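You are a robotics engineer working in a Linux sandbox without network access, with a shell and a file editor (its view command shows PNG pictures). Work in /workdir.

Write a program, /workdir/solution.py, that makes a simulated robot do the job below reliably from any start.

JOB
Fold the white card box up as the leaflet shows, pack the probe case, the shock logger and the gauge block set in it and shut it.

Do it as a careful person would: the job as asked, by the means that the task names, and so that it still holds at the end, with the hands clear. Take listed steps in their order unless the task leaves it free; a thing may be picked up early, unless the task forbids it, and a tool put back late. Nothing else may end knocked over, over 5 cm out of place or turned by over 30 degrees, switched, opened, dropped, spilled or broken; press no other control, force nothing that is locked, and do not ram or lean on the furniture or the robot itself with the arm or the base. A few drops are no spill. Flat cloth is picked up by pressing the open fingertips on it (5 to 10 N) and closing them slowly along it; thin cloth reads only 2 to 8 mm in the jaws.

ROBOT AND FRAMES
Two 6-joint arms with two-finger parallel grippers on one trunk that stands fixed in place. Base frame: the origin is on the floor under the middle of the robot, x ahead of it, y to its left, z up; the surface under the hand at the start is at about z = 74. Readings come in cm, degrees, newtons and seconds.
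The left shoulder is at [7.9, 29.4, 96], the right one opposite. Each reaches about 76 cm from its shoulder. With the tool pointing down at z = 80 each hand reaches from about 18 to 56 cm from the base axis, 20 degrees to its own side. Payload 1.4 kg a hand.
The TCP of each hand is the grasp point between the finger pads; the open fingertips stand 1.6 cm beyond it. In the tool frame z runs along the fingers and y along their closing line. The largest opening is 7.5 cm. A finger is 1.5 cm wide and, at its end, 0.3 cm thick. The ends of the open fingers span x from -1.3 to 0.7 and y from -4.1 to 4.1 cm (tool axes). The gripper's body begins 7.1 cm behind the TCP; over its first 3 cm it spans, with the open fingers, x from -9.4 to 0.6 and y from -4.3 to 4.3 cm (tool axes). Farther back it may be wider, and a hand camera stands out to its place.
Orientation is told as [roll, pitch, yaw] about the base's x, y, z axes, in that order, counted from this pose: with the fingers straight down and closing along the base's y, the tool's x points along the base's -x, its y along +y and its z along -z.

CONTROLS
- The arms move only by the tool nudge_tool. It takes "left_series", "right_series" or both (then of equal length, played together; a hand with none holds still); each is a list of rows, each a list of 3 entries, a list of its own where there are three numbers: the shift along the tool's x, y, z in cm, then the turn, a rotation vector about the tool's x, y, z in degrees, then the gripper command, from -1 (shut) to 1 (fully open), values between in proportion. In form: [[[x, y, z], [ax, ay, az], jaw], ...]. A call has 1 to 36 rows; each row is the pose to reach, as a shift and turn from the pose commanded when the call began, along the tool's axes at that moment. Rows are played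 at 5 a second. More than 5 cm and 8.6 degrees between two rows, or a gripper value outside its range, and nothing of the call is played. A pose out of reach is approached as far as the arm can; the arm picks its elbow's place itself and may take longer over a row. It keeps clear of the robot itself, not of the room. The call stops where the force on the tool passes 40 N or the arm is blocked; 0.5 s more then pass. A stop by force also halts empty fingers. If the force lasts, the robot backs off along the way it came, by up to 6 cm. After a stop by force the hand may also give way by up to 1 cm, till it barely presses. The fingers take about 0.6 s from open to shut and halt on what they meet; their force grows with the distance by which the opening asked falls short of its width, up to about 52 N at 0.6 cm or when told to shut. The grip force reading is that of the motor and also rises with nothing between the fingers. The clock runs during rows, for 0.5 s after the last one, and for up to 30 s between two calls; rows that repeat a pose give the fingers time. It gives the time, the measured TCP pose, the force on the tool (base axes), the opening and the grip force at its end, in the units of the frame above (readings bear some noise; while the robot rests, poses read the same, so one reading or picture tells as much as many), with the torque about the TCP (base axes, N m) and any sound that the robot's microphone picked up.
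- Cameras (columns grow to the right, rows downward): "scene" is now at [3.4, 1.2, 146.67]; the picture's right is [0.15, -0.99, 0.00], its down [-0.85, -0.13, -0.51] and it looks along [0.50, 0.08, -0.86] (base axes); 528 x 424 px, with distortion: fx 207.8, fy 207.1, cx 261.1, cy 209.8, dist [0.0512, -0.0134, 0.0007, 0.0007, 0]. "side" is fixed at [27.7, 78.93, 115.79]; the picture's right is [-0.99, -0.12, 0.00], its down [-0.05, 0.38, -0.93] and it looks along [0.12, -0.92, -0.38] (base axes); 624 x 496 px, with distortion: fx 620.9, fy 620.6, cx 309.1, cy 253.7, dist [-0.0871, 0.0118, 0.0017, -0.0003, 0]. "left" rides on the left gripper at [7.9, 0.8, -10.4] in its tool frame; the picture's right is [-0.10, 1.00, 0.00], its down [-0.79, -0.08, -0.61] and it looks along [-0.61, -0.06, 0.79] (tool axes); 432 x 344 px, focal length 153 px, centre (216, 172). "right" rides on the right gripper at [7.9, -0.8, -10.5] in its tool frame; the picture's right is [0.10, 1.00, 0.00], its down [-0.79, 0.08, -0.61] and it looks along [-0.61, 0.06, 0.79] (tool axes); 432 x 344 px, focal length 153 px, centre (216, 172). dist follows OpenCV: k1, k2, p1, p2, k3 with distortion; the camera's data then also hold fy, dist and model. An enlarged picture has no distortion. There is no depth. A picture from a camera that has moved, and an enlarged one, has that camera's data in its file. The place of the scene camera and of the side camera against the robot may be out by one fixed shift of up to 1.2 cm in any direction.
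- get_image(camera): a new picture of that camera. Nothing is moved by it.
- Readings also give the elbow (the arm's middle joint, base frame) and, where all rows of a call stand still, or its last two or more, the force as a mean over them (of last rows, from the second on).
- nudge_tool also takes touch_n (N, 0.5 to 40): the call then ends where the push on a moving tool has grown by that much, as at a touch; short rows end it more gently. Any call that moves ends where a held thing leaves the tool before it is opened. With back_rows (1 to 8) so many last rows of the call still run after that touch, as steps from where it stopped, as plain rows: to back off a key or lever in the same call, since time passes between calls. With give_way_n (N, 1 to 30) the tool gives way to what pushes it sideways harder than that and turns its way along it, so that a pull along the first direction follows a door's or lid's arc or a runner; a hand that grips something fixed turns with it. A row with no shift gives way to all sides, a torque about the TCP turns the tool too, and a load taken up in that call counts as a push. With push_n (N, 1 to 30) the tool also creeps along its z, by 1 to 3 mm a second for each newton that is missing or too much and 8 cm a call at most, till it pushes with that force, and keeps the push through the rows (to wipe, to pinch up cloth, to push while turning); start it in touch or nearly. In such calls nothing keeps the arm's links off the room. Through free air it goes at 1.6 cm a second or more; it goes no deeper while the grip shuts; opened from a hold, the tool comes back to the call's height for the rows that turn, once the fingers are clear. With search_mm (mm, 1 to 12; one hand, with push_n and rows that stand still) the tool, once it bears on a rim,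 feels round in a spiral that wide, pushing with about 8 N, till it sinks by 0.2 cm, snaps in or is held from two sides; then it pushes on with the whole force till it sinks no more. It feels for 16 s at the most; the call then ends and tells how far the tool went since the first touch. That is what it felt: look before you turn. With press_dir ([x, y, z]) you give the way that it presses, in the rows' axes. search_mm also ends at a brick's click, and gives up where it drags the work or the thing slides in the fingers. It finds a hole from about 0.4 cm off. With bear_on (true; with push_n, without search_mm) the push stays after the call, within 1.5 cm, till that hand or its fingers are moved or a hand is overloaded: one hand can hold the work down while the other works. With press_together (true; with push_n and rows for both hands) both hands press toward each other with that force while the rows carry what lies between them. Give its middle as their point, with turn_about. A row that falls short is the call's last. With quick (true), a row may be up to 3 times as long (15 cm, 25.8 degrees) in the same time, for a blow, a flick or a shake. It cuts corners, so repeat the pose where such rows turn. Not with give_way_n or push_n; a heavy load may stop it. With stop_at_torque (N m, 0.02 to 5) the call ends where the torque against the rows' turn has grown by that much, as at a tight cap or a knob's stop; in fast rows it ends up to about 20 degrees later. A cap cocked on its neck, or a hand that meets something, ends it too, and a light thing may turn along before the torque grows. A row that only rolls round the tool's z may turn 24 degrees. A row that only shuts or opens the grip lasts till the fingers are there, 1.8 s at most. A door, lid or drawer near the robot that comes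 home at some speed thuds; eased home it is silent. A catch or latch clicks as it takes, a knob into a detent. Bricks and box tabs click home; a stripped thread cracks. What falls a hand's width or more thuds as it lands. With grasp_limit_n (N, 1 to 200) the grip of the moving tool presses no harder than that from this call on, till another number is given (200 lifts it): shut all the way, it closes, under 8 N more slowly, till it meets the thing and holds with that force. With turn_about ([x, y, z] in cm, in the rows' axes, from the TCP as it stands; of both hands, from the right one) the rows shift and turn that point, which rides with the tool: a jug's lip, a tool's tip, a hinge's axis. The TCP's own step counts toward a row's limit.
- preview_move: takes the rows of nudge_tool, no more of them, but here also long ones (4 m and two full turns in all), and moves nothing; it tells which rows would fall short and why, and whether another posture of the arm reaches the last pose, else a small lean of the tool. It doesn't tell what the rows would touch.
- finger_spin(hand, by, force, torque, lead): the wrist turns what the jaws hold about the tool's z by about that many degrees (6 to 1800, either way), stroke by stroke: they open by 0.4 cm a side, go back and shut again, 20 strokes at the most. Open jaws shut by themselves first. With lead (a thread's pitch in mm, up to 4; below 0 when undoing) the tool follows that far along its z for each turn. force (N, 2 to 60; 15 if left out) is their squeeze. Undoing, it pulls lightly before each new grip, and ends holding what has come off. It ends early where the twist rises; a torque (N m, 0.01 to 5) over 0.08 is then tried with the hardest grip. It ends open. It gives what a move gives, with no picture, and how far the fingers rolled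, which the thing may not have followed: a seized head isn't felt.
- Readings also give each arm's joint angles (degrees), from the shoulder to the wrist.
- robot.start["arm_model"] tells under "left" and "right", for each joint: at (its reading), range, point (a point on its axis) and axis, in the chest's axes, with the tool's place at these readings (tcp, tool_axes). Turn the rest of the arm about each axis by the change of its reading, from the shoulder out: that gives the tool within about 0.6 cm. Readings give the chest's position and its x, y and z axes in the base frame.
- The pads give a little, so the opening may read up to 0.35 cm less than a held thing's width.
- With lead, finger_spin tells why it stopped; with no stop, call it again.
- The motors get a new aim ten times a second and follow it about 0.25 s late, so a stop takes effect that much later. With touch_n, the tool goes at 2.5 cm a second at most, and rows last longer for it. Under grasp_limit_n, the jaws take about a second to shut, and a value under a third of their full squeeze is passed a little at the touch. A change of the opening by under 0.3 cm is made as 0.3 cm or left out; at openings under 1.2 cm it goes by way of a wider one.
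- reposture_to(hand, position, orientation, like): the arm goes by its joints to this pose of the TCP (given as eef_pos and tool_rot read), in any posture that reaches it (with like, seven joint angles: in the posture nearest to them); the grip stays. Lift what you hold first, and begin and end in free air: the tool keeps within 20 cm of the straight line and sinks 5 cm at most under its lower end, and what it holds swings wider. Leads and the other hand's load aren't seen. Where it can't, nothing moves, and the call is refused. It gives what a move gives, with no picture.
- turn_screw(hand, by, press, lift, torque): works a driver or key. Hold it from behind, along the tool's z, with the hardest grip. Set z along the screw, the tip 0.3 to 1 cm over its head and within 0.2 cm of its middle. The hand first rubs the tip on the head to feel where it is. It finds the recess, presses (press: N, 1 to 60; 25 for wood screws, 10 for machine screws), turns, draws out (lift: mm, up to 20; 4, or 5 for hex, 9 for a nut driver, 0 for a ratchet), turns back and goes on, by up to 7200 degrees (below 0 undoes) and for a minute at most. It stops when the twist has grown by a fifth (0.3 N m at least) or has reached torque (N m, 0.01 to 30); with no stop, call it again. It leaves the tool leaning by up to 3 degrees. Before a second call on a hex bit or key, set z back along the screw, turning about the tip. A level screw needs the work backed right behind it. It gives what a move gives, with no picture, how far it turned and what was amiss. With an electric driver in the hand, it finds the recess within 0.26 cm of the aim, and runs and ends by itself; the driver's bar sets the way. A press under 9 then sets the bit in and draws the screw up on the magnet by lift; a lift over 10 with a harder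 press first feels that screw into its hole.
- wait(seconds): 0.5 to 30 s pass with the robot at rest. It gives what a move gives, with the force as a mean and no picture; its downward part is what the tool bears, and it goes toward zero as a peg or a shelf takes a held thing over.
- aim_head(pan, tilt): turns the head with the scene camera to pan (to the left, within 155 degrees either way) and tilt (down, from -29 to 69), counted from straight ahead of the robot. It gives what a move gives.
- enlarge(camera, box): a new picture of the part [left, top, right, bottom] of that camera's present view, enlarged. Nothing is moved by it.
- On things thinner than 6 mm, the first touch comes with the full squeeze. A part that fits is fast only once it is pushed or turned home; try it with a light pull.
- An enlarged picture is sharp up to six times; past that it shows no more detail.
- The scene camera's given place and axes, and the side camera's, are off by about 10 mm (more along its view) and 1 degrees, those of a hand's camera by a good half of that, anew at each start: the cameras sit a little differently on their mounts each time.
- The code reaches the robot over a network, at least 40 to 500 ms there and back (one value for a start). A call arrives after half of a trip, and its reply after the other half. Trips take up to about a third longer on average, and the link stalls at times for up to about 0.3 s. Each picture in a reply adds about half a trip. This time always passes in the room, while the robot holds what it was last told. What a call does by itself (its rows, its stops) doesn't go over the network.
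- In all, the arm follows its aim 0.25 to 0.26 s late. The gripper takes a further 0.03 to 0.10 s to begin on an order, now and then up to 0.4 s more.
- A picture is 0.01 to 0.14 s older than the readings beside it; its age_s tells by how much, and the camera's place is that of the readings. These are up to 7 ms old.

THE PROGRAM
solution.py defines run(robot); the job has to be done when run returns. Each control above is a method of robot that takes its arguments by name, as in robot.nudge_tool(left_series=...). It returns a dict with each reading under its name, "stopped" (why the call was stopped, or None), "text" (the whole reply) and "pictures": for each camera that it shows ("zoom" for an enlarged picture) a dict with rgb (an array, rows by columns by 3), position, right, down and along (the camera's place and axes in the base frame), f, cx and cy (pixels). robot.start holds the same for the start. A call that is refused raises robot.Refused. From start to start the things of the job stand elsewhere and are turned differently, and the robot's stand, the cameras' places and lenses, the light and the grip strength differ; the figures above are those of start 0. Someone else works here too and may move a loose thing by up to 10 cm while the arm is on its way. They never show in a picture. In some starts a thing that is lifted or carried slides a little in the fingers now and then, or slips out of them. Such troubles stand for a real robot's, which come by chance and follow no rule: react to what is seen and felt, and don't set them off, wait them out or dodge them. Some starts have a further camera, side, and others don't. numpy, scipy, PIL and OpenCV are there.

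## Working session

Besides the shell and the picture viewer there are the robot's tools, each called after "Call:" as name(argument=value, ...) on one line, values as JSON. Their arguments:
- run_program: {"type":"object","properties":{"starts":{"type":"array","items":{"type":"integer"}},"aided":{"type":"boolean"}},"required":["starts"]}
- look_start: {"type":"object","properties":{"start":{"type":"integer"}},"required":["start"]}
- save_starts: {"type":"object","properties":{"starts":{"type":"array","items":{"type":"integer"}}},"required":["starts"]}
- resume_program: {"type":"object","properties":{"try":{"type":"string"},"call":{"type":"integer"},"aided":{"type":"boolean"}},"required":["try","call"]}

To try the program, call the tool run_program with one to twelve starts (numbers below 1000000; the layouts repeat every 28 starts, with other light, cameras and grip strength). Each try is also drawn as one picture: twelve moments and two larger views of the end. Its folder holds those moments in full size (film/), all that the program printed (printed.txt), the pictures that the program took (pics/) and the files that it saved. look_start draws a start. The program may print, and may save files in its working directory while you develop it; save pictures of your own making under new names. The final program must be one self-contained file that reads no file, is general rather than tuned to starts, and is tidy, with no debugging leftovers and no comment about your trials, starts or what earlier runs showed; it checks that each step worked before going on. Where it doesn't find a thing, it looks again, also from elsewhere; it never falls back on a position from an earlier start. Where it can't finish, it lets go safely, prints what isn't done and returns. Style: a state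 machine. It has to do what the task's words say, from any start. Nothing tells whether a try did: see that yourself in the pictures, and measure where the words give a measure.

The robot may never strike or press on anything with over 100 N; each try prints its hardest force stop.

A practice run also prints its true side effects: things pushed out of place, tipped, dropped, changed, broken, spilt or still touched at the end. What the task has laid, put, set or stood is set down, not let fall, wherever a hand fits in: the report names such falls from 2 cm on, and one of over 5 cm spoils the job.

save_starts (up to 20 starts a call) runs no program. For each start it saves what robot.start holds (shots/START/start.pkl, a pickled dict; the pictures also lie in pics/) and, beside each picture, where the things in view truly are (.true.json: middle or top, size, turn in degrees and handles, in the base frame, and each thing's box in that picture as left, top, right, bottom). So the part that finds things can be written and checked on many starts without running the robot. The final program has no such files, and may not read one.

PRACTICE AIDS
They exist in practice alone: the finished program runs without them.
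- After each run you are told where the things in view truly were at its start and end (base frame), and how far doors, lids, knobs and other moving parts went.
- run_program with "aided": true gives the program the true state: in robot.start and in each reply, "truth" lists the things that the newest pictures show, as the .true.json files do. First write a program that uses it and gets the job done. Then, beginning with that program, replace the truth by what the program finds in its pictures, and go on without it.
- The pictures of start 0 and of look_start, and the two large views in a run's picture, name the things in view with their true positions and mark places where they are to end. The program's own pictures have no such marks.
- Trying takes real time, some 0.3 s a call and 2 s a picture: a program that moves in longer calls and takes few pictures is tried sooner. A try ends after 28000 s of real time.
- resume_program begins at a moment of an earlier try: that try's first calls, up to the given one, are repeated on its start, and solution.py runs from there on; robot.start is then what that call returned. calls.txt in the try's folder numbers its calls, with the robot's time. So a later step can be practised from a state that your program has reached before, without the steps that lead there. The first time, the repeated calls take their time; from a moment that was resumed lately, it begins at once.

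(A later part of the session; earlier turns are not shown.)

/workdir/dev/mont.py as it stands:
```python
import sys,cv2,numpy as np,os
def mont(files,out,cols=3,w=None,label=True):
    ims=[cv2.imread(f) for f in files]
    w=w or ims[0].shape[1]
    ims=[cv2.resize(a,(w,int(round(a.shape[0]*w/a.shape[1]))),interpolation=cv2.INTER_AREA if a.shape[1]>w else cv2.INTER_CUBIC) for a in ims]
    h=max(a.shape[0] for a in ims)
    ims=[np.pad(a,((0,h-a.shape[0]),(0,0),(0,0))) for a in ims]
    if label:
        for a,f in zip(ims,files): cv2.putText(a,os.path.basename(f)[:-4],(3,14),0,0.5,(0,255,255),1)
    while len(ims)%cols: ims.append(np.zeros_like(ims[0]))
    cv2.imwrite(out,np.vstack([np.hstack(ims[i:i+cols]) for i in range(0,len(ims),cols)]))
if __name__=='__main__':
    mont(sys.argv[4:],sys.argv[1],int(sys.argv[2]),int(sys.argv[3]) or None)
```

View /tmp/a.png

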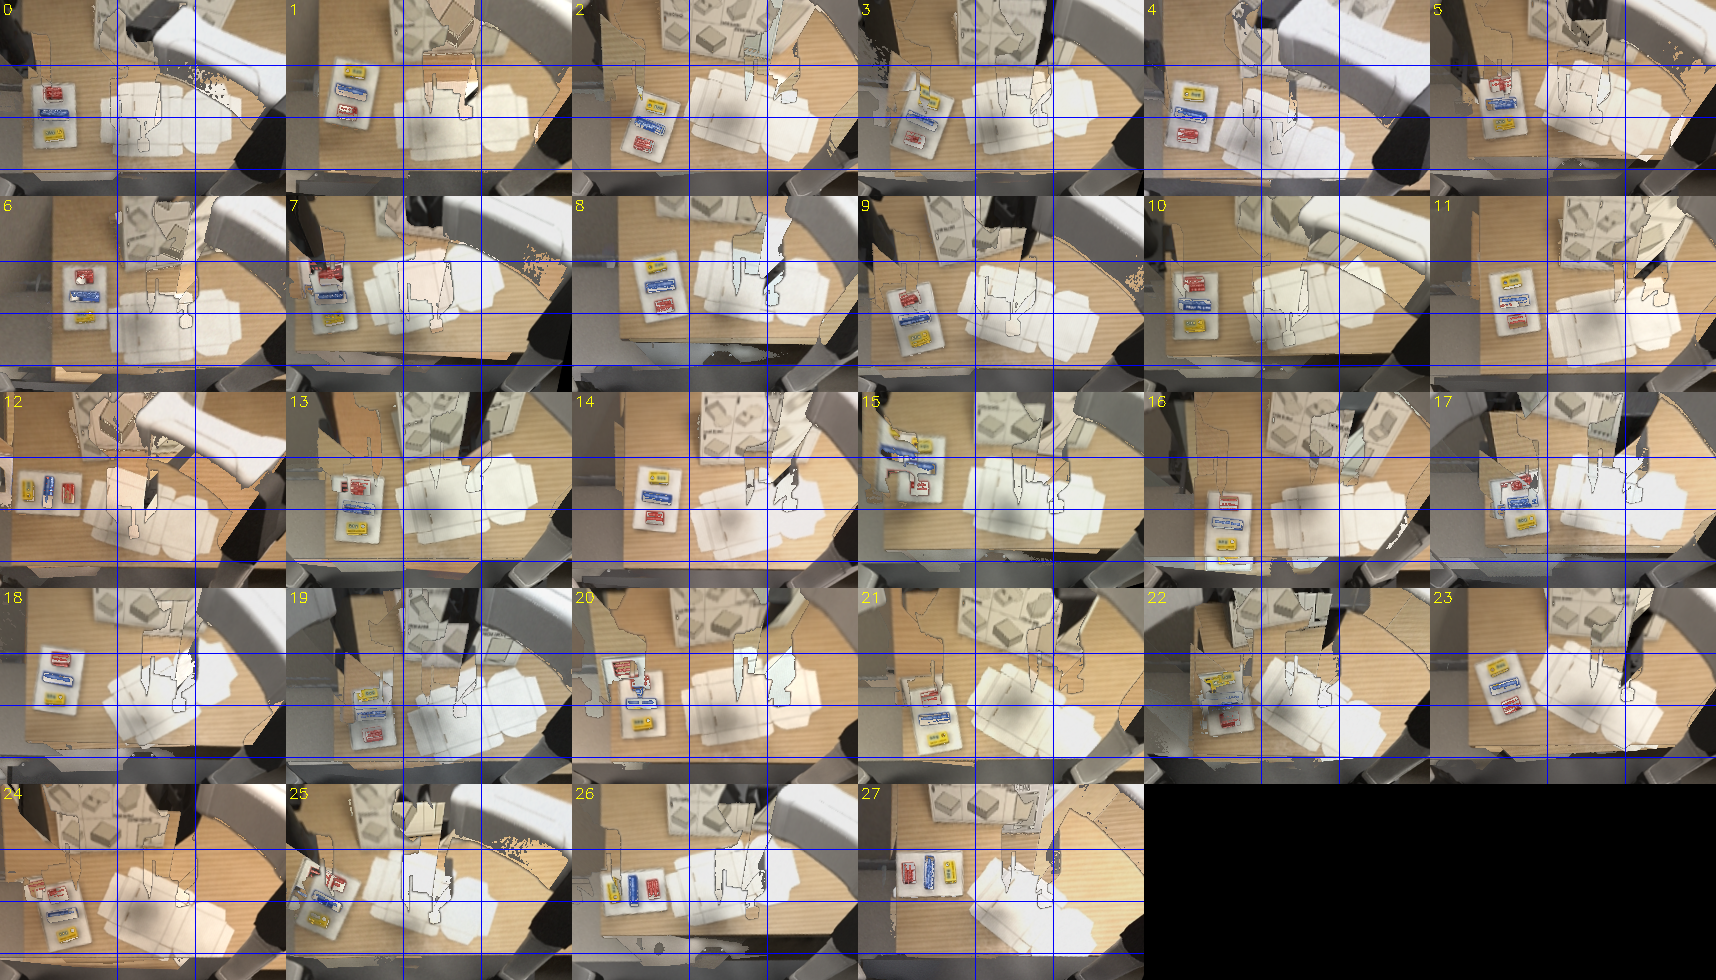

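```bash
cd /workdir; wc -l src/* dev/*; cat src/a_geom.py src/b_blank.py
```

```text
  124 src/a_geom.py
  134 src/b_blank.py
  280 src/c_vision.py
  161 src/d_rig.py
    9 dev/base0.py
    5 dev/last.sh
  108 dev/lib.py
    2 dev/ll.sh
   13 dev/mont.py
   24 dev/vis.py
   17 dev/vtest.py
   33 dev/x.py
  910 total
import cv2
import numpy as np
from scipy.spatial.transform import Rotation

UP = np.array([0.0, 0.0, 1.0])
TOOL_DOWN = np.diag([-1.0, 1.0, -1.0])


# ---------------------------------------------------------------- geometry

def vec(*values):
    return np.array(values, float)


def unit(v):
    v = np.asarray(v, float)
    return v / np.linalg.norm(v)


def sind(a):
    return np.sin(np.radians(a))


def cosd(a):
    return np.cos(np.radians(a))


def wrap(a):
    return (a + 180.0) % 360.0 - 180.0


def rot(axis, degrees):
    x, y, z = unit(axis)
    k = np.array([[0, -z, y], [z, 0, -x], [-y, x, 0]])
    return np.eye(3) + sind(degrees) * k + (1 - cosd(degrees)) * k @ k


def rotvec(matrix):
    return Rotation.from_matrix(matrix).as_rotvec(degrees=True)


def rigid(turn=None, shift=(0, 0, 0)):
    pose = np.eye(4)
    if turn is not None:
        pose[:3, :3] = turn
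    pose[:3, 3] = shift
    return pose


def turn_about(point, axis, degrees):
    turn = rot(axis, degrees)
    return rigid(turn, np.asarray(point, float) - turn @ point)


def inverse(pose):
    return rigid(pose[:3, :3].T, -pose[:3, :3].T @ pose[:3, 3])


def apply(pose, points):
    return np.asarray(points, float) @ pose[:3, :3].T + pose[:3, 3]


def planar(x, y, z, yaw):
    return rigid(rot(UP, yaw), (x, y, z))


def blend(a, b, share):
    turn = Rotation.from_rotvec(share * rotvec(a[:3, :3].T @ b[:3, :3]), degrees=True)
    return rigid(a[:3, :3] @ turn.as_matrix(), a[:3, 3] + share * (b[:3, 3] - a[:3, 3]))


def gap(a, b):
    """Distance (cm) and angle (degrees) between two poses."""
    return np.linalg.norm(a[:3, 3] - b[:3, 3]), np.linalg.norm(rotvec(a[:3, :3].T @ b[:3, :3]))


def from_reading(position, rpy):
    return rigid(Rotation.from_euler("xyz", rpy, degrees=True).as_matrix() @ TOOL_DOWN, position)


def to_rpy(pose):
    return Rotation.from_matrix(pose[:3, :3] @ TOOL_DOWN).as_euler("xyz", degrees=True)


class Chain:
    """Kinematics of one arm, from the model that the robot gives."""

    JOINTS = [0, 1, 3, 4, 5, 6]

    def __init__(self, model, chest):
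        self.zero = np.array(model["at"])[self.JOINTS]
        self.limits = np.array(model["range"])[self.JOINTS]
        self.points = apply(chest, np.array(model["point"])[self.JOINTS])
        self.axes = np.array([chest[:3, :3] @ unit(model["axis"][j]) for j in self.JOINTS])
        u, _, v = np.linalg.svd(np.array(model["tool_axes"]).T)
        self.tool = chest @ rigid(u @ v, model["tcp"])

    def forward(self, q):
        """Tool pose, and a point and the direction of each joint's axis."""
        pose, points, axes = np.eye(4), [], []
        for point, axis, angle in zip(self.points, self.axes, q - self.zero):
            points.append(apply(pose, point))
            axes.append(pose[:3, :3] @ axis)
            pose = pose @ turn_about(point, axis, angle)
        return pose @ self.tool, np.array(points), np.array(axes)

    def solve(self, goal, q, limited=True):
        """Joint angles for a tool pose, and by how much (cm) they miss it."""
        q = np.array(q, float)
        for _ in range(40):
            pose, points, axes = self.forward(q)
            error = np.r_[goal[:3, 3] - pose[:3, 3],
                          20 * np.radians(rotvec(goal[:3, :3] @ pose[:3, :3].T))]
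            if error @ error < 1e-4:
                break
            jac = np.vstack([np.cross(axes, pose[:3, 3] - points).T, 20 * axes.T])
            step = np.degrees(jac.T @ np.linalg.solve(jac @ jac.T + 0.5 * np.eye(6), error))
            moved = q + step * min(1.0, 25 / np.abs(step).max())
            moved = np.clip(moved, *self.limits.T) if limited else moved
            if np.abs(moved - q).max() < 1e-3:
                break
            q = moved
        return q, np.linalg.norm(error)


# ---------------------------------------------------------------- the card blank
# Box frame: origin under the floor's middle, x toward the front wall, z up.

CARD = 0.3
FLOOR_X, FLOOR_Y = 8.16, 9.15
WALL = 4.9
EAR_X = 7.82
TOP_X, INNER_X, INNER_END = 13.07, 13.76, 18.3
LID_X, FLAP_X, FLAP_END = -13.06, -28.35, -32.4
WING_Y, WING_END = 8.73, 12.8


def rectangle(x0, x1, y0, y1):
    return [(x0, y0), (x1, y0), (x1, y1), (x0, y1)]


def mirrored(half):
    return half + [(x, -y) for x, y in reversed(half)]


def blank_panels():
    """name: (parent, a point on its crease, the way it extends from there, convex outlines)."""
    tab = [(INNER_END - 0.1, 3.3), (18.6, 3.5), (18.6, 6.5), (INNER_END - 0.1, 6.7)]
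    panels = {
        "floor": (None, (0, 0), (1, 0), [rectangle(-FLOOR_X, FLOOR_X, -FLOOR_Y, FLOOR_Y)]),
        "front": ("floor", (FLOOR_X, 0), (1, 0), [rectangle(FLOOR_X, TOP_X, -FLOOR_Y, FLOOR_Y)]),
        "top": ("front", (TOP_X, 0), (1, 0), [rectangle(TOP_X, INNER_X, -8.7, 8.7)]),
        "inner": ("top", (INNER_X, 0), (1, 0),
                  [mirrored([(INNER_X, 8.7), (INNER_END, 8.5)]), tab, [(x, -y) for x, y in tab]]),
        "back": ("floor", (-FLOOR_X, 0), (-1, 0), [rectangle(LID_X, -FLOOR_X, -FLOOR_Y, FLOOR_Y)]),
        "lid": ("back", (LID_X, 0), (-1, 0), [rectangle(FLAP_X, LID_X, -WING_Y, WING_Y)]),
        "flap": ("lid", (FLAP_X, 0), (-1, 0), [mirrored([(FLAP_X, 8.15), (FLAP_END, 7.0)])]),
    }
    rim = FLOOR_Y + WALL
    sided = {
        "side": ("floor", (0, FLOOR_Y), (0, 1), rectangle(-EAR_X, EAR_X, FLOOR_Y, rim)),
        "front ear": ("side", (EAR_X, 0), (1, 0),
                      [(EAR_X, 9.38), (13.7, 9.38), (13.7, 12.72), (11.6, 13.82), (EAR_X, 13.82)]),
        "back ear": ("side", (-EAR_X, 0), (-1, 0),
                     [(-EAR_X, 9.38), (-13.38, 9.38), (-13.38, 12.78), (-11.35, 13.82), (-EAR_X, 13.82)]),
        "wing": ("lid", (0, WING_Y), (0, 1),
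                 [(-13.6, WING_Y), (-13.82, 9.54), (-14.35, 10.36), (-15.25, 11.17), (-16.45, 11.99),
                  (-18.0, WING_END), (-26.0, WING_END), (-27.6, WING_Y)]),
    }
    for mark, s in (("+", 1), ("-", -1)):
        for name, (parent, (px, py), (dx, dy), outline) in sided.items():
            parent += mark if parent == "side" else ""
            panels[name + mark] = (parent, (px, s * py), (dx, s * dy), [[(x, s * y) for x, y in outline]])
    return panels


PANELS = blank_panels()
HINGES = [name for name in PANELS if name != "floor"]
SLOTS = [rectangle(7.22, 7.68, 3.2, 6.8), rectangle(7.22, 7.68, -6.8, -3.2)]


def crease(name):
    """A point on a panel's crease and the axis about which it rises, on the flat blank."""
    _, (px, py), (dx, dy), _ = PANELS[name]
    return vec(px, py, CARD / 2), vec(dy, -dx, 0)


def lineage(name):
    return [] if name == "floor" else [name] + lineage(PANELS[name][0])


def panel_poses(angles):
    """Where each panel of the flat blank has gone in the box frame, for these crease angles."""
    poses = {"floor": np.eye(4)}
    for name in HINGES:
        poses[name] = poses[PANELS[name][0]] @ turn_about(*crease(name), angles[name])
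    return poses


class Piece:
    """A convex slab of a panel, as half spaces; its cut faces are dark, its creases white."""

    def __init__(self, panel, outline):
        corners = np.array(outline, float)
        following = np.roll(corners, -1, axis=0)
        if np.sum(corners[:, 0] * following[:, 1] - corners[:, 1] * following[:, 0]) < 0:
            corners = corners[::-1]
            following = np.roll(corners, -1, axis=0)
        self.panel, self.corners, self.following = panel, corners, following
        along = following - corners
        outward = np.c_[along[:, 1], -along[:, 0]] / np.linalg.norm(along, axis=1)[:, None]
        self.normals = np.vstack([np.c_[outward, np.zeros(len(corners))], UP, -UP])
        self.offsets = np.r_[np.sum(outward * corners, axis=1), CARD, 0.0]
        joints = [n for n in HINGES if panel in (n, PANELS[n][0])]
        folded = [any(np.abs((np.array([a, b]) - PANELS[n][1]) @ PANELS[n][2]).max() < 0.02 for n in joints)
                  for a, b in zip(corners, following)]
        self.white = np.r_[folded, True, True].astype(bool)


PIECES = [Piece(name, outline) for name, (_, _, _, outlines) in PANELS.items() for outline in outlines]
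SLOT_PIECES = [Piece("floor", outline) for outline in SLOTS]


def edge_samples(spacing):
    """Points along all outlines on the flat blank: panel, point, direction of the edge."""
    names, points, ways = [], [], []
    for piece in PIECES + SLOT_PIECES:
        for a, b in zip(piece.corners, piece.following):
            count = int(np.linalg.norm(b - a) / spacing)
            for share in (np.arange(count) + 0.5) / max(count, 1):
                names.append(piece.panel)
                points.append(np.r_[a + share * (b - a), CARD])
                ways.append(np.r_[unit(b - a), 0.0])
    return np.array(names), np.array(points), np.array(ways)


def cast(poses, origin, rays):
    """Depth at which each ray meets the card (inf if it does not) and whether it is white there."""
    depth, white = np.full(len(rays), np.inf), np.zeros(len(rays), bool)
    rays = rays.astype(np.float32)
    for piece in PIECES:
        pose = poses[piece.panel]
        start = apply(inverse(pose), origin)
        slope = (piece.normals @ pose[:3, :3].T).astype(np.float32) @ rays.T
        slope[slope == 0] = 1e-9
        reach = (piece.offsets - piece.normals @ start).astype(np.float32)[:, None] / slope
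        entering = np.where(slope < 0, reach, -np.inf)
        enter = entering.max(axis=0)
        hit = np.flatnonzero((enter < np.where(slope > 0, reach, np.inf).min(axis=0))
                             & (enter > 0) & (enter < depth))
        depth[hit] = enter[hit]
        white[hit] = piece.white[entering[:, hit].argmax(axis=0)]
        if piece.panel == "floor":
            spot = start + enter[hit, None] * (rays[hit] @ pose[:3, :3])
            for slot in SLOT_PIECES:
                white[hit[np.all(spot @ slot.normals[:-2].T < slot.offsets[:-2], axis=1)]] = False
    return depth, white
```

```bash
cd /workdir; cat src/c_vision.py
```

```text
# ---------------------------------------------------------------- pictures

class View:
    """One pinhole picture. `card` is high on white card and near zero on wood and cut edges."""

    def __init__(self, picture):
        self.rgb = np.asarray(picture["rgb"]).astype(np.float32)
        self.f, self.centre = picture["f"], vec(picture["cx"], picture["cy"]) - 0.5
        u, _, v = np.linalg.svd(np.array([picture["right"], picture["down"], picture["along"]]).T)
        self.reported = rigid(u @ v, picture["position"])
        smooth = cv2.GaussianBlur(self.rgb, (0, 0), 0.5)
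        self.light = smooth.mean(axis=2)
        self.card = smooth[..., 2] - 0.4 * smooth[..., 0]
        self.usable = np.zeros(self.light.shape, np.uint8)
        self.usable[3:-3, 3:-3] = 1

    def project(self, camera, points):
        """Pixels and depths of points given in the frame that `camera` is given in."""
        local = (np.asarray(points, float) - camera[:3, 3]) @ camera[:3, :3]
        depth = np.maximum(local[..., 2], 1e-3)
        return self.centre + self.f * local[..., :2] / depth[..., None], local[..., 2]

    def rays(self, camera, pixels):
        flat = (np.asarray(pixels, float) - self.centre) / self.f
        return np.concatenate([flat, np.ones(flat.shape[:-1] + (1,))], axis=-1) @ camera[:3, :3].T

    def hide(self, camera, hull):
        """Mark the picture of a convex body as unusable."""
        pixels, depth = self.project(camera, hull)
        if np.all(depth > 0.5):
            outline = cv2.convexHull(np.clip(pixels, -4000, 4000).round().astype(np.int32))
            cv2.fillConvexPoly(self.usable, outline, 0)
            cv2.polylines(self.usable, [outline], True, 0, 5)

    @staticmethod
    def sample(image, pixels):
        pixels = pixels.astype(np.float32)
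        return cv2.remap(image, pixels[..., 0], pixels[..., 1], cv2.INTER_LINEAR, borderValue=0)


def hand_hulls(opening):
    """Convex bodies (tool frame) that cover the fingers and the gripper's body."""
    hulls = [np.array([(x, y, z) for x, z in ((-0.5, -5.6), (-9.6, -4.2), (-9.6, -9), (-1.5, -9))
                       for y in (-6.5, 6.5)])]
    for s in (1, -1):
        sections = ((0.7, 1.7, 0.35), (-0.6, 1.7, 0.35), (0.7, -5.6, 2.5), (-9.4, -4.2, 1.0), (-6, -5.6, 2.5))
        hulls.append(np.array([(x, s * (opening / 2 + t), z) for x, z, thick in sections for t in (0, thick)]))
    return hulls


class Edges:
    """The card's outlines as one picture should show them, matched across each edge."""

    STEP = 2 / 3
    HALF = 6
    SAMPLES = edge_samples(0.55)

    def __init__(self, view, camera, angles, reach, only=None):
        names, points, ways = self.SAMPLES
        if only is not None:
            names, points, ways = (a[np.isin(names, only)] for a in self.SAMPLES)
        poses = panel_poses(angles)
        points, ways = points.copy(), ways.copy()
        for name in set(names):
            own, pose = names == name, poses[name]
            points[own, 2] = CARD * (apply(inverse(pose), camera[:3, 3])[2] > CARD / 2)
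            points[own], ways[own] = apply(pose, points[own]), ways[own] @ pose[:3, :3].T
        pixels, depth = view.project(camera, points)
        along = view.project(camera, points + 0.1 * ways)[0] - pixels
        length = np.linalg.norm(along, axis=1)
        normals = np.c_[along[:, 1], -along[:, 0]] / np.maximum(length, 1e-9)[:, None]
        across = self.STEP * np.arange(-self.HALF, self.HALF + 1)
        strips = pixels[:, None] + across[:, None] * normals[:, None]
        keep = np.flatnonzero((depth > 2) & (length > 0.12) & view.sample(view.usable, strips).all(axis=1))
        met, white = cast(poses, camera[:3, 3], view.rays(camera, strips[keep]).reshape(-1, 3))
        met, white = met.reshape(-1, len(across)), white.reshape(-1, len(across))
        middle = slice(self.HALF - 1, self.HALF + 2)
        seen = (met[:, self.HALF] > depth[keep] - 0.5) & (white[:, middle].std(axis=1) > 0)
        keep, pattern = keep[seen], white[seen].astype(np.float32)
        self.names, self.points, self.pixels = names[keep], points[keep], pixels[keep]
        self.normals, self.depth = normals[keep], depth[keep]
        self.weights = np.minimum(1.0, length[keep] * 4)
        self.reach = int(reach / self.STEP)
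        self.scores = np.zeros((len(keep), 2 * self.reach + 1), np.float32)
        if len(keep):
            self.polarity = pattern[:, :3].mean(axis=1) - pattern[:, -3:].mean(axis=1)
            self.match(view, cv2.GaussianBlur(pattern, (7, 1), 1.2, borderType=cv2.BORDER_REPLICATE))

    def match(self, view, pattern):
        """Score from 0 to 1 of each edge point for each shift along its normal."""
        across = self.STEP * np.arange(-self.HALF - self.reach, self.HALF + self.reach + 1)
        strips = self.pixels[:, None] + across[:, None] * self.normals[:, None]

        def windows(image):
            return np.lib.stride_tricks.sliding_window_view(view.sample(image, strips), pattern.shape[1], axis=1)

        card = windows(view.card)
        pattern = pattern - pattern.mean(axis=1, keepdims=True)
        size = np.linalg.norm(pattern, axis=1, keepdims=True)
        response = np.einsum("nsk,nk->ns", card, pattern / size)
        likeness = response / (card.std(axis=2) * np.sqrt(pattern.shape[1]) + 2.0)
        contrast = response / size / (windows(view.light).max(axis=2) + 10.0)
        self.response = response
        self.scores = (np.clip(likeness, 0, 1) ** 2 * np.clip((contrast - 0.04) / 0.1, 0, 1)
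                       * windows(view.usable).all(axis=2))

    def best(self, spread):
        """The likeliest shift (pixels) of each point within about `spread`, and its score."""
        shifts = self.STEP * np.arange(-self.reach, self.reach + 1)
        rows = np.arange(len(self.scores))
        k = np.clip((self.scores * np.exp(-0.5 * (shifts / spread) ** 2)).argmax(axis=1), 2, len(shifts) - 3)
        k += np.argmax([self.response[rows, k + d] for d in (-1, 0, 1)], axis=0) - 1
        a, b, c = (self.response[rows, k + d] for d in (-1, 0, 1))
        fine = np.clip(0.5 * (c - a) / np.maximum(2 * b - a - c, 1e-6), -1, 1)
        return shifts[k] + self.STEP * fine, self.scores[rows, k]

    def agreement(self):
        """Score of each point where the model has it."""
        return self.scores[:, self.reach - 1:self.reach + 2].max(axis=1)


class Estimate:
    """Kalman estimate of the box's place, its crease angles and the errors of arms and head camera."""

    BOX = np.arange(3)
    ANGLE = {name: 3 + i for i, name in enumerate(HINGES)}
    ERROR = {"left": np.arange(17, 23), "right": np.arange(23, 29), "scene": np.arange(29, 35)}
    BLOOM = 35
    JOINT_ERROR = vec(0.7, 1.0, 1.0, 2.5, 2.5, 2.5)

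    def __init__(self, table):
        self.table = table
        self.mean = np.zeros(36)
        self.cov = np.diag(np.r_[[20.0] * 3, [0.3] * 14, self.JOINT_ERROR, self.JOINT_ERROR,
                                 [1.0] * 3, [1.0] * 3, 0.3] ** 2)
        self.random = np.random.default_rng(0)

    def box(self, mean=None):
        x, y, yaw = (self.mean if mean is None else mean)[self.BOX]
        return planar(x, y, self.table, yaw)

    def angles(self, mean=None):
        return {name: (self.mean if mean is None else mean)[i] for name, i in self.ANGLE.items()}

    def loosen(self, indices, spread):
        self.cov[indices, indices] += np.square(spread)

    def expect(self, name, angle, spread):
        i = self.ANGLE[name]
        self.mean[i], self.cov[i, :], self.cov[:, i] = angle, 0, 0
        self.cov[i, i] = spread ** 2

    def edges(self, view, mean, reach, only=None):
        camera = view.locate(mean[self.ERROR[view.source]])[0]
        return Edges(view, inverse(self.box(mean)) @ camera, self.angles(mean), reach, only)

    def jacobian(self, view, mean, edges):
        """Pixels that each edge point moves along its normal for a unit of each unknown."""
        camera, twists = view.locate(mean[self.ERROR[view.source]])
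        box, degree = self.box(mean), np.pi / 180
        points = apply(box, edges.points)
        flat = (edges.pixels - view.centre) / view.f
        pull = np.c_[edges.normals, -np.sum(edges.normals * flat, axis=1)] @ camera[:3, :3].T
        pull *= (view.f / edges.depth)[:, None]
        wrench = np.c_[pull, np.cross(points, pull)]
        jac = np.zeros((len(points), len(mean)))
        jac[:, :2] = pull[:, :2]
        jac[:, 2] = wrench @ twist(box[:3, 3], UP) * degree
        poses = panel_poses(self.angles(mean))
        for name, i in self.ANGLE.items():
            point, axis = crease(name)
            pose = box @ poses[name]
            rides = np.isin(edges.names, [n for n in HINGES if name in lineage(n)])
            jac[rides, i] = wrench[rides] @ twist(apply(pose, point), pose[:3, :3] @ axis) * degree
        jac[:, self.ERROR[view.source]] = -wrench @ twists.T
        jac[:, self.BLOOM] = edges.polarity
        return jac

    def search(self, view, mean, cov, reach=24):
        """Coarse fit: draw states from the prior and keep narrowing on those that score best."""
        edges = self.edges(view, mean, reach)
        if len(edges.names) < 20:
            return mean
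        values, vectors = np.linalg.eigh(cov)
        root = vectors * np.sqrt(np.maximum(values, 0))
        jac = self.jacobian(view, mean, edges) @ root / edges.STEP
        _, strength, ways = np.linalg.svd(jac, full_matrices=False)
        ways = ways[strength > 0.7 * np.sqrt(len(jac))]
        if not len(ways):
            return mean
        jac, rows = (jac @ ways.T).astype(np.float32), np.arange(len(jac))
        centre, shape = np.zeros(len(ways)), np.eye(len(ways))
        for blur in (5.0, 4.0, 3.0, 2.0, 1.5):
            scores = cv2.GaussianBlur(edges.scores, (31, 1), blur, borderType=cv2.BORDER_CONSTANT)
            scores[:, [0, -1]] = 0
            draws = centre + self.random.standard_normal((800, len(ways))) @ shape.T
            index = np.clip(draws.astype(np.float32) @ jac.T + edges.reach + 0.5, 0, 2 * edges.reach)
            total = scores[rows, index.astype(int)] @ edges.weights - 0.25 * np.sum(draws ** 2, axis=1)
            elite = draws[np.argsort(-total)[:30]]
            centre = elite.mean(axis=0)
            shape = np.linalg.cholesky(0.9 * np.cov(elite.T).reshape(shape.shape) + 0.1 * shape @ shape.T)
        return mean + root @ ways.T @ centre

    def refine(self, view, mean, prior, cov, spreads=(6.0, 3.0, 1.5, 1.0)):
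        """Robust least squares from `mean` on. Gives the state, its covariance and the last edges."""
        information = np.linalg.inv(cov)
        for spread in spreads:
            edges = self.edges(view, mean, 2 * spread + 2)
            if len(edges.names) < 20:
                return prior, cov, edges
            jac = self.jacobian(view, mean, edges)
            shifts, scores = edges.best(spread * 1.5)
            step = np.zeros(len(mean))
            for _ in range(5):
                weights = 0.5 * edges.weights * scores / (1 + ((shifts - jac @ step) / (0.6 * spread)) ** 2) ** 2
                normal = information + jac.T @ (weights[:, None] * jac)
                step = np.linalg.solve(normal, jac.T @ (weights * shifts) + information @ (prior - mean))
            mean = mean + step
        return mean, np.linalg.inv(normal), edges

    def scan(self, view, mean, name, low, high):
        """The angle of one crease, between two bounds, at which its panels match the picture best."""
        riders = [n for n in HINGES if name in lineage(n)]
        trial, best = mean.copy(), (-np.inf, mean[self.ANGLE[name]])
        for angle in np.arange(low, high + 0.1, 3.0):
            trial[self.ANGLE[name]] = angle
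            edges = self.edges(view, trial, 2, riders)
            best = max(best, (np.sum(edges.weights * (edges.agreement() - 0.3)), angle))
        return best[1]


def twist(point, axis):
    """Motion of a unit turn (one radian) about an axis through a point."""
    return np.r_[np.cross(point, axis), axis]


def merit(edges):
    """Share of the expected edges that the picture bears out, and their amount."""
    found = np.sum(edges.weights * (edges.agreement() > 0.35))
    return found / (np.sum(edges.weights) + 5.0), found


def finger_apex(opening, s):
    """The corner of a fingertip (tool frame) that stands out in the hand's own camera."""
    return vec(0.5, s * (opening / 2 + 0.12), 1.6)


def find_apex(view, mount, opening, s):
    """Pixel of the end of one dark finger against a lighter ground, or None."""
    apex = finger_apex(opening, s)
    (guess, behind), depth = view.project(mount, [apex, apex + vec(-0.5, s * 0.12, -1.0)])
    forward = unit(guess - behind)
    scale = view.f / depth[0]
    a, b = np.meshgrid(np.arange(-1.3, 1.3, 0.02), np.arange(-1.6, 1.4, 0.02))
    pixels = guess + scale * (b[..., None] * forward + a[..., None] * vec(forward[1], -forward[0]))
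    patch = view.sample(view.light, pixels)
    dark, ground = np.percentile(patch[:25], 10), np.percentile(patch[-50:], 30)
    if ground < 1.6 * dark + 10:
        return None
    _, labels = cv2.connectedComponents((patch < (dark + ground) / 2 + 3).astype(np.uint8))
    sizes = np.bincount(labels[:10].ravel(), minlength=2)
    rows, columns = np.nonzero(labels == 1 + sizes[1:].argmax())
    if len(rows) < 300 or rows.max() > len(patch) - 5:
        return None
    end = rows >= rows.max() - 6
    return pixels[rows.max(), int(round(columns[end].mean()))]


def mount_shift(sightings):
    """Shift of a hand camera in the tool frame that brings the fingertips to where they are seen."""
    rows, sides = [], []
    for view, mount, apex, pixel in sightings:
        ray = unit(view.rays(mount, pixel))
        rows.append(np.eye(3) - np.outer(ray, ray))
        sides.append(rows[-1] @ (apex - mount[:3, 3]))
    rows, sides = np.vstack(rows + [0.05 * np.eye(3)]), np.concatenate(sides + [np.zeros(3)])
    shift = np.linalg.lstsq(rows, sides, rcond=None)[0]
    return shift, np.abs(rows @ shift - sides)[:-3].max()
```

```bash
cd /workdir; cat src/d_rig.py dev/x.py; cat /tmp/e.py; cat dev/ll.sh dev/last.sh
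```

```text
# ---------------------------------------------------------------- the robot

HANDS = ("left", "right")
TABLE = 74.0
OPEN = 7.5
TIP = vec(0, 0, 1.6)
GIVE = vec(0.75, 0.75, 0.72, 4.0, 4.0, 4.0)  # degrees that each soft joint yields to 1 N m


class Trouble(Exception):
    """A step did not work."""


class Arm:
    """What is known of one arm: its kinematics, its last command and its camera's mount."""

    def __init__(self, name, start):
        self.name = name
        chest = rigid(np.array(start["chest axes"]).T, start["chest position"])
        self.chain = Chain(start["arm_model"][name], chest)
        self.mount_shift = np.zeros(3)
        self.lead = np.zeros(6)
        self.note(start)
        self.command, self.asked = self.pose, self.opening
        self.seen_at = self.q

    def note(self, reply):
        self.pose = from_reading(reply[self.name + "_eef_pos"], reply[self.name + "_tool_rot"])
        rough = np.array(reply[self.name + "_joint angles"])[Chain.JOINTS]
        self.q = self.chain.solve(self.pose, rough, limited=False)[0]
        self.opening = reply[self.name + "_gripper_width"]
        self.grip = reply[self.name + "_finger_force"]
        self.force = np.array(reply.get(self.name + "_mean force", reply[self.name + "_wrist_force"]))


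class Rig:
    """Moves the hands in the box's frame and keeps the estimate up to date from their cameras."""

    def __init__(self, robot):
        self.robot = robot
        self.arms = {hand: Arm(hand, robot.start) for hand in HANDS}
        self.estimate = Estimate(TABLE)

    def note(self, reply):
        if "left_eef_pos" in reply:
            for arm in self.arms.values():
                arm.note(reply)
        return reply

    def box(self):
        return self.estimate.box()

    def angle(self, name):
        return self.estimate.angles()[name]

    def error(self, hand):
        return self.estimate.mean[Estimate.ERROR[hand]]

    def tool(self, hand):
        """True pose of a tool in the base frame."""
        arm = self.arms[hand]
        return arm.chain.forward(arm.q + self.error(hand))[0]

    def local(self, hand):
        return inverse(self.box()) @ self.tool(hand)

    # -- seeing

    def hand_view(self, hand, picture):
        arm, view = self.arms[hand], View(picture)
        view.source = hand
        view.mount = rigid(None, arm.mount_shift) @ inverse(arm.pose) @ view.reported
        for hull in hand_hulls(arm.opening):
            view.hide(view.mount, hull)
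        q = arm.q

        def locate(error):
            tool, points, axes = arm.chain.forward(q + error)
            return tool @ view.mount, np.radians([twist(p, a) for p, a in zip(points, axes)])

        view.locate = locate
        return view

    def picture(self, hand):
        return self.hand_view(hand, self.note(self.robot.get_image(camera=hand))["pictures"][hand])

    def calibrate(self, hand):
        """Find where a hand's camera sits from the fingertips in its own picture."""
        arm, sightings = self.arms[hand], []
        view = self.hand_view(hand, self.robot.enlarge(camera=hand, box=[136, 96, 296, 224])["pictures"]["zoom"])
        for s in (1, -1):
            pixel = find_apex(view, view.mount, arm.opening, s)
            if pixel is None:
                return False
            sightings.append((view, view.mount, finger_apex(arm.opening, s), pixel))
        shift, misfit = mount_shift(sightings)
        arm.mount_shift = arm.mount_shift + shift
        return misfit < 0.08

    def look(self, hand):
        arm, estimate = self.arms[hand], self.estimate
        view = self.picture(hand)
        estimate.loosen(Estimate.ERROR[hand], Estimate.JOINT_ERROR * 0.6)
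        mean = estimate.search(view, estimate.mean, estimate.cov)
        estimate.mean, estimate.cov, edges = estimate.refine(view, mean, estimate.mean, estimate.cov)
        return view, edges

    # -- moving

    def order(self, hand, pose, force=None, point=TIP):
        """The pose to command for a true pose (base frame) at which `point` pushes with `force`."""
        arm = self.arms[hand]
        q = arm.chain.solve(pose, arm.q, limited=False)[0]
        _, points, axes = arm.chain.forward(q)
        if force is not None:
            q = q + GIVE * (np.cross(axes, apply(pose, point) - points) @ force) / 100
        return arm.chain.forward(q - self.error(hand) + arm.lead)[0]

    def play(self, rows, **options):
        """Play rows of (commanded pose, opening) for one or both hands. True if all were reached."""
        count = max(len(series) for series in rows.values())
        rows = {hand: series + series[-1:] * (count - len(series)) for hand, series in rows.items()}
        for first in range(0, count, 36):
            arguments = {}
            for hand, series in rows.items():
                back = inverse(self.arms[hand].command)
                arguments[hand + "_series"] = [
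                    [(back @ pose)[:3, 3].tolist(), rotvec((back @ pose)[:3, :3]).tolist(),
                     float(np.clip(2 * opening / OPEN - 1, -1, 1))] for pose, opening in series[first:first + 36]]
            reply = self.note(self.robot.nudge_tool(**arguments, **options))
            reached = not reply["stopped"] and "out of reach" not in reply["text"]
            for hand, series in rows.items():
                arm = self.arms[hand]
                pose, arm.asked = series[first:first + 36][-1]
                arm.command = pose if reached else arm.pose
            if not reached:
                return False
        return True

    def rows(self, hand, waypoints, step):
        """Short rows along straight lines through (commanded pose, opening) waypoints."""
        arm, series = self.arms[hand], []
        last, width = arm.command, arm.asked
        for pose, opening in waypoints:
            opening = width if opening is None else opening
            distance, angle = gap(last, pose)
            count = int(max(1, np.ceil(distance / step), np.ceil(angle / min(8.0, 4 * step))))
            series += [(blend(last, pose, k / count), width + (opening - width) * k / count)
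                       for k in range(1, count + 1)]
            last, width = pose, opening
        return series


def aim(tip, z, x, point=TIP):
    """Tool pose with `point` at `tip`, the fingers along z and the camera toward x."""
    z = unit(z)
    x = unit(np.asarray(x, float) - z * (z @ x))
    turn = np.array([x, np.cross(z, x), z]).T
    return rigid(turn, np.asarray(tip, float) - turn @ point)


# ---- experiment helpers
import pickle
np.set_printoptions(precision=2,suppress=True,linewidth=200)
LOG=open('log.txt','w')
def say(*a): print(*a,file=LOG); LOG.flush()
SHORT={'right side':'side+','left side':'side-','right front ear':'front ear+','left front ear':'front ear-','right back ear':'back ear+','left back ear':'back ear-','front wall':'front','wall top':'top','inner wall':'inner','back wall':'back','lid':'lid','lid flap':'flap','right lid wing':'wing+','left lid wing':'wing-'}
class Spy:
    def __init__(s,robot): s.rb=robot; s.start=robot.start; s.Refused=robot.Refused; s.T={}; s.t=0; s.see(robot.start); s.pics={}
    def see(s,r):
        for t in r.get('truth') or []:
            n=t['name'].replace('white card box ',''); s.T[SHORT.get(n,n)]=t
        s.t=r.get('t',s.t)
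    def __getattr__(s,n):
        def f(**k):
            r=getattr(s.rb,n)(**k); s.see(r); s.pics.update(r.get('pictures') or {})
            m=[l for l in r.get('text','').split('\n') if not l.startswith(('t:','left_','right_','chest','head pan','taken','stops so far','left joints allow','right joints allow','truth')) and 'times; it has' not in l and 'as much as was asked' not in l and l.strip()]
            if m: say('   >>',' / '.join(m)[:260])
            return r
        return f
    def ang(s):
        b=s.T['white card box']
        return 'box %s y%d t%d | '%(b['centre'][:2],b['yaw']%360-90,b['tilt'])+' '.join('%s=%d'%(n,round(t['now'])) for n,t in sorted(s.T.items()) if 'now' in t and abs(t['now'])>1.5)
def zoom(g,P,size=9,cam='side'):
    rb=g.robot
    if cam not in rb.pics: rb.get_image(camera=cam)
    v=View(rb.pics[cam]); c,d=v.project(v.reported,apply(g.box(),P)); w=size*v.f/d; H,W=v.light.shape
    rb.enlarge(camera=cam,box=[int(max(0,c[0]-w)),int(max(0,c[1]-w*.8)),int(min(W,c[0]+w)),int(min(H,c[1]+w*.8))])
def from_truth(g):
    T=g.robot.T; b=T['white card box']; E=g.estimate
    E.mean[:3]=b['centre'][0],b['centre'][1],b['yaw']%360-90; E.cov[:3,:]=0; E.cov[:,:3]=0; E.cov[:3,:3]=np.diag([.01,.01,.2])
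    for n in HINGES:
        if n in T: E.expect(n,T[n]['now'],0.5)
def run(robot):
    rb=Spy(robot); g=Rig(rb); E=g.estimate; h='right'; a=g.arms[h]
    rb.get_image(camera='right'); from_truth(g); say(g.calibrate(h),a.mount_shift); g.look(h)
    g.play({'left':g.rows('left',[(aim([25,42,92],[0,0,-1],[-1,0,0]),None)],4)})
    def trial(name,along,width,v,Fs,N,phis,gapo=0.4,share=0.25):
        pt,_=crease(name); u=vec(*PANELS[name][2],0); v=np.array(v,float); o=pt*[1,1,0]+along*np.abs(v)
        s=np.sign(aim([0,0,0],-UP,v)[:3,1]@u)
        def P(dd,z,phi,w): return aim(o-dd*u+UP*(z+0.2*sind(max(phi,0))),sind(phi)*u-cosd(phi)*UP,v,vec(0,-s*w/2,1.6))
        def C(dd,z,phi,w,N=0,share=0): return g.order(h,g.box()@P(dd,z,phi,w),-N*UP,vec(0,s*w*(share-.5),1.6))
        def tips():
            L=g.local(h); w=a.opening; return [((apply(L,vec(0,k*s*w/2,1.6))-o)@np.array([u,UP]).T) for k in (-1,1)]
        def st(tag,z=True):
            E.loosen(E.BOX,[.3,.3,1]); rb.get_image(camera=h)
            if name in rb.T: E.expect(name,rb.T[name]['now'],1)
            _,e=g.look(h); i,oo=tips()
            if z: zoom(g,o+2*u+UP,5)
            say('%.0f %-7s'%(rb.t,tag),'in',i,'out',oo,'w %.2f g %.1f'%(a.opening,a.grip),'F',np.round(a.force),'m %.2f'%merit(e)[0],rb.ang())
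        dd=7.5-width-gapo
        g.play({h:g.rows(h,[(C(dd,5,0,7.5),7.5),(C(dd,1,-2.3,7.5),7.5)],3)}); st('hover',False)
        g.play({h:g.rows(h,[(C(dd,.3,-2.3,7.5),7.5),(C(dd,.3,-2.3,7.5,N,share),7.5)],.5)}); st('press')
        dd=-tips()[0][0]
        g.play({h:g.rows(h,[(C(dd,.3,-2.3,7.2,N,share),0)]*5,.5)},grasp_limit_n=Fs); st('squeeze')
        for phi in phis:
            dd=-tips()[0][0]
            g.play({h:g.rows(h,[(C(dd,.3,phi,a.opening,N),0)],.5)}); st('roll%d'%phi)
        dd=-tips()[0][0]
        g.play({h:g.rows(h,[(C(dd,1.5,phi,7.5),7.5),(C(dd,6,0,7.5),7.5)],1.5)},grasp_limit_n=200); st('free',False)
    trial('side+',-2,4.9,[-1,0,0],10,18,(3,7,12,18,25,32))
    trial('side-',-2,4.9,[-1,0,0],16,24,(3,7,12,18,25,32))
#!/bin/bash
R=$(ls -d /workdir/runs/* | tail -1); cut -c1-${1:-230} $R/log.txt | tail -${2:-60}
#!/bin/bash
# usage: last.sh cols width pattern [every]
R=$(ls -d /workdir/runs/* | tail -1); cd $R/pics
F=$(ls *${3:-zoom}*.png | grep -v '^000' | awk -v e=${4:-1} 'NR%e==0 || e==1' | tail -${5:-24})
python3 /workdir/dev/mont.py /tmp/a.png $1 $2 $F
```

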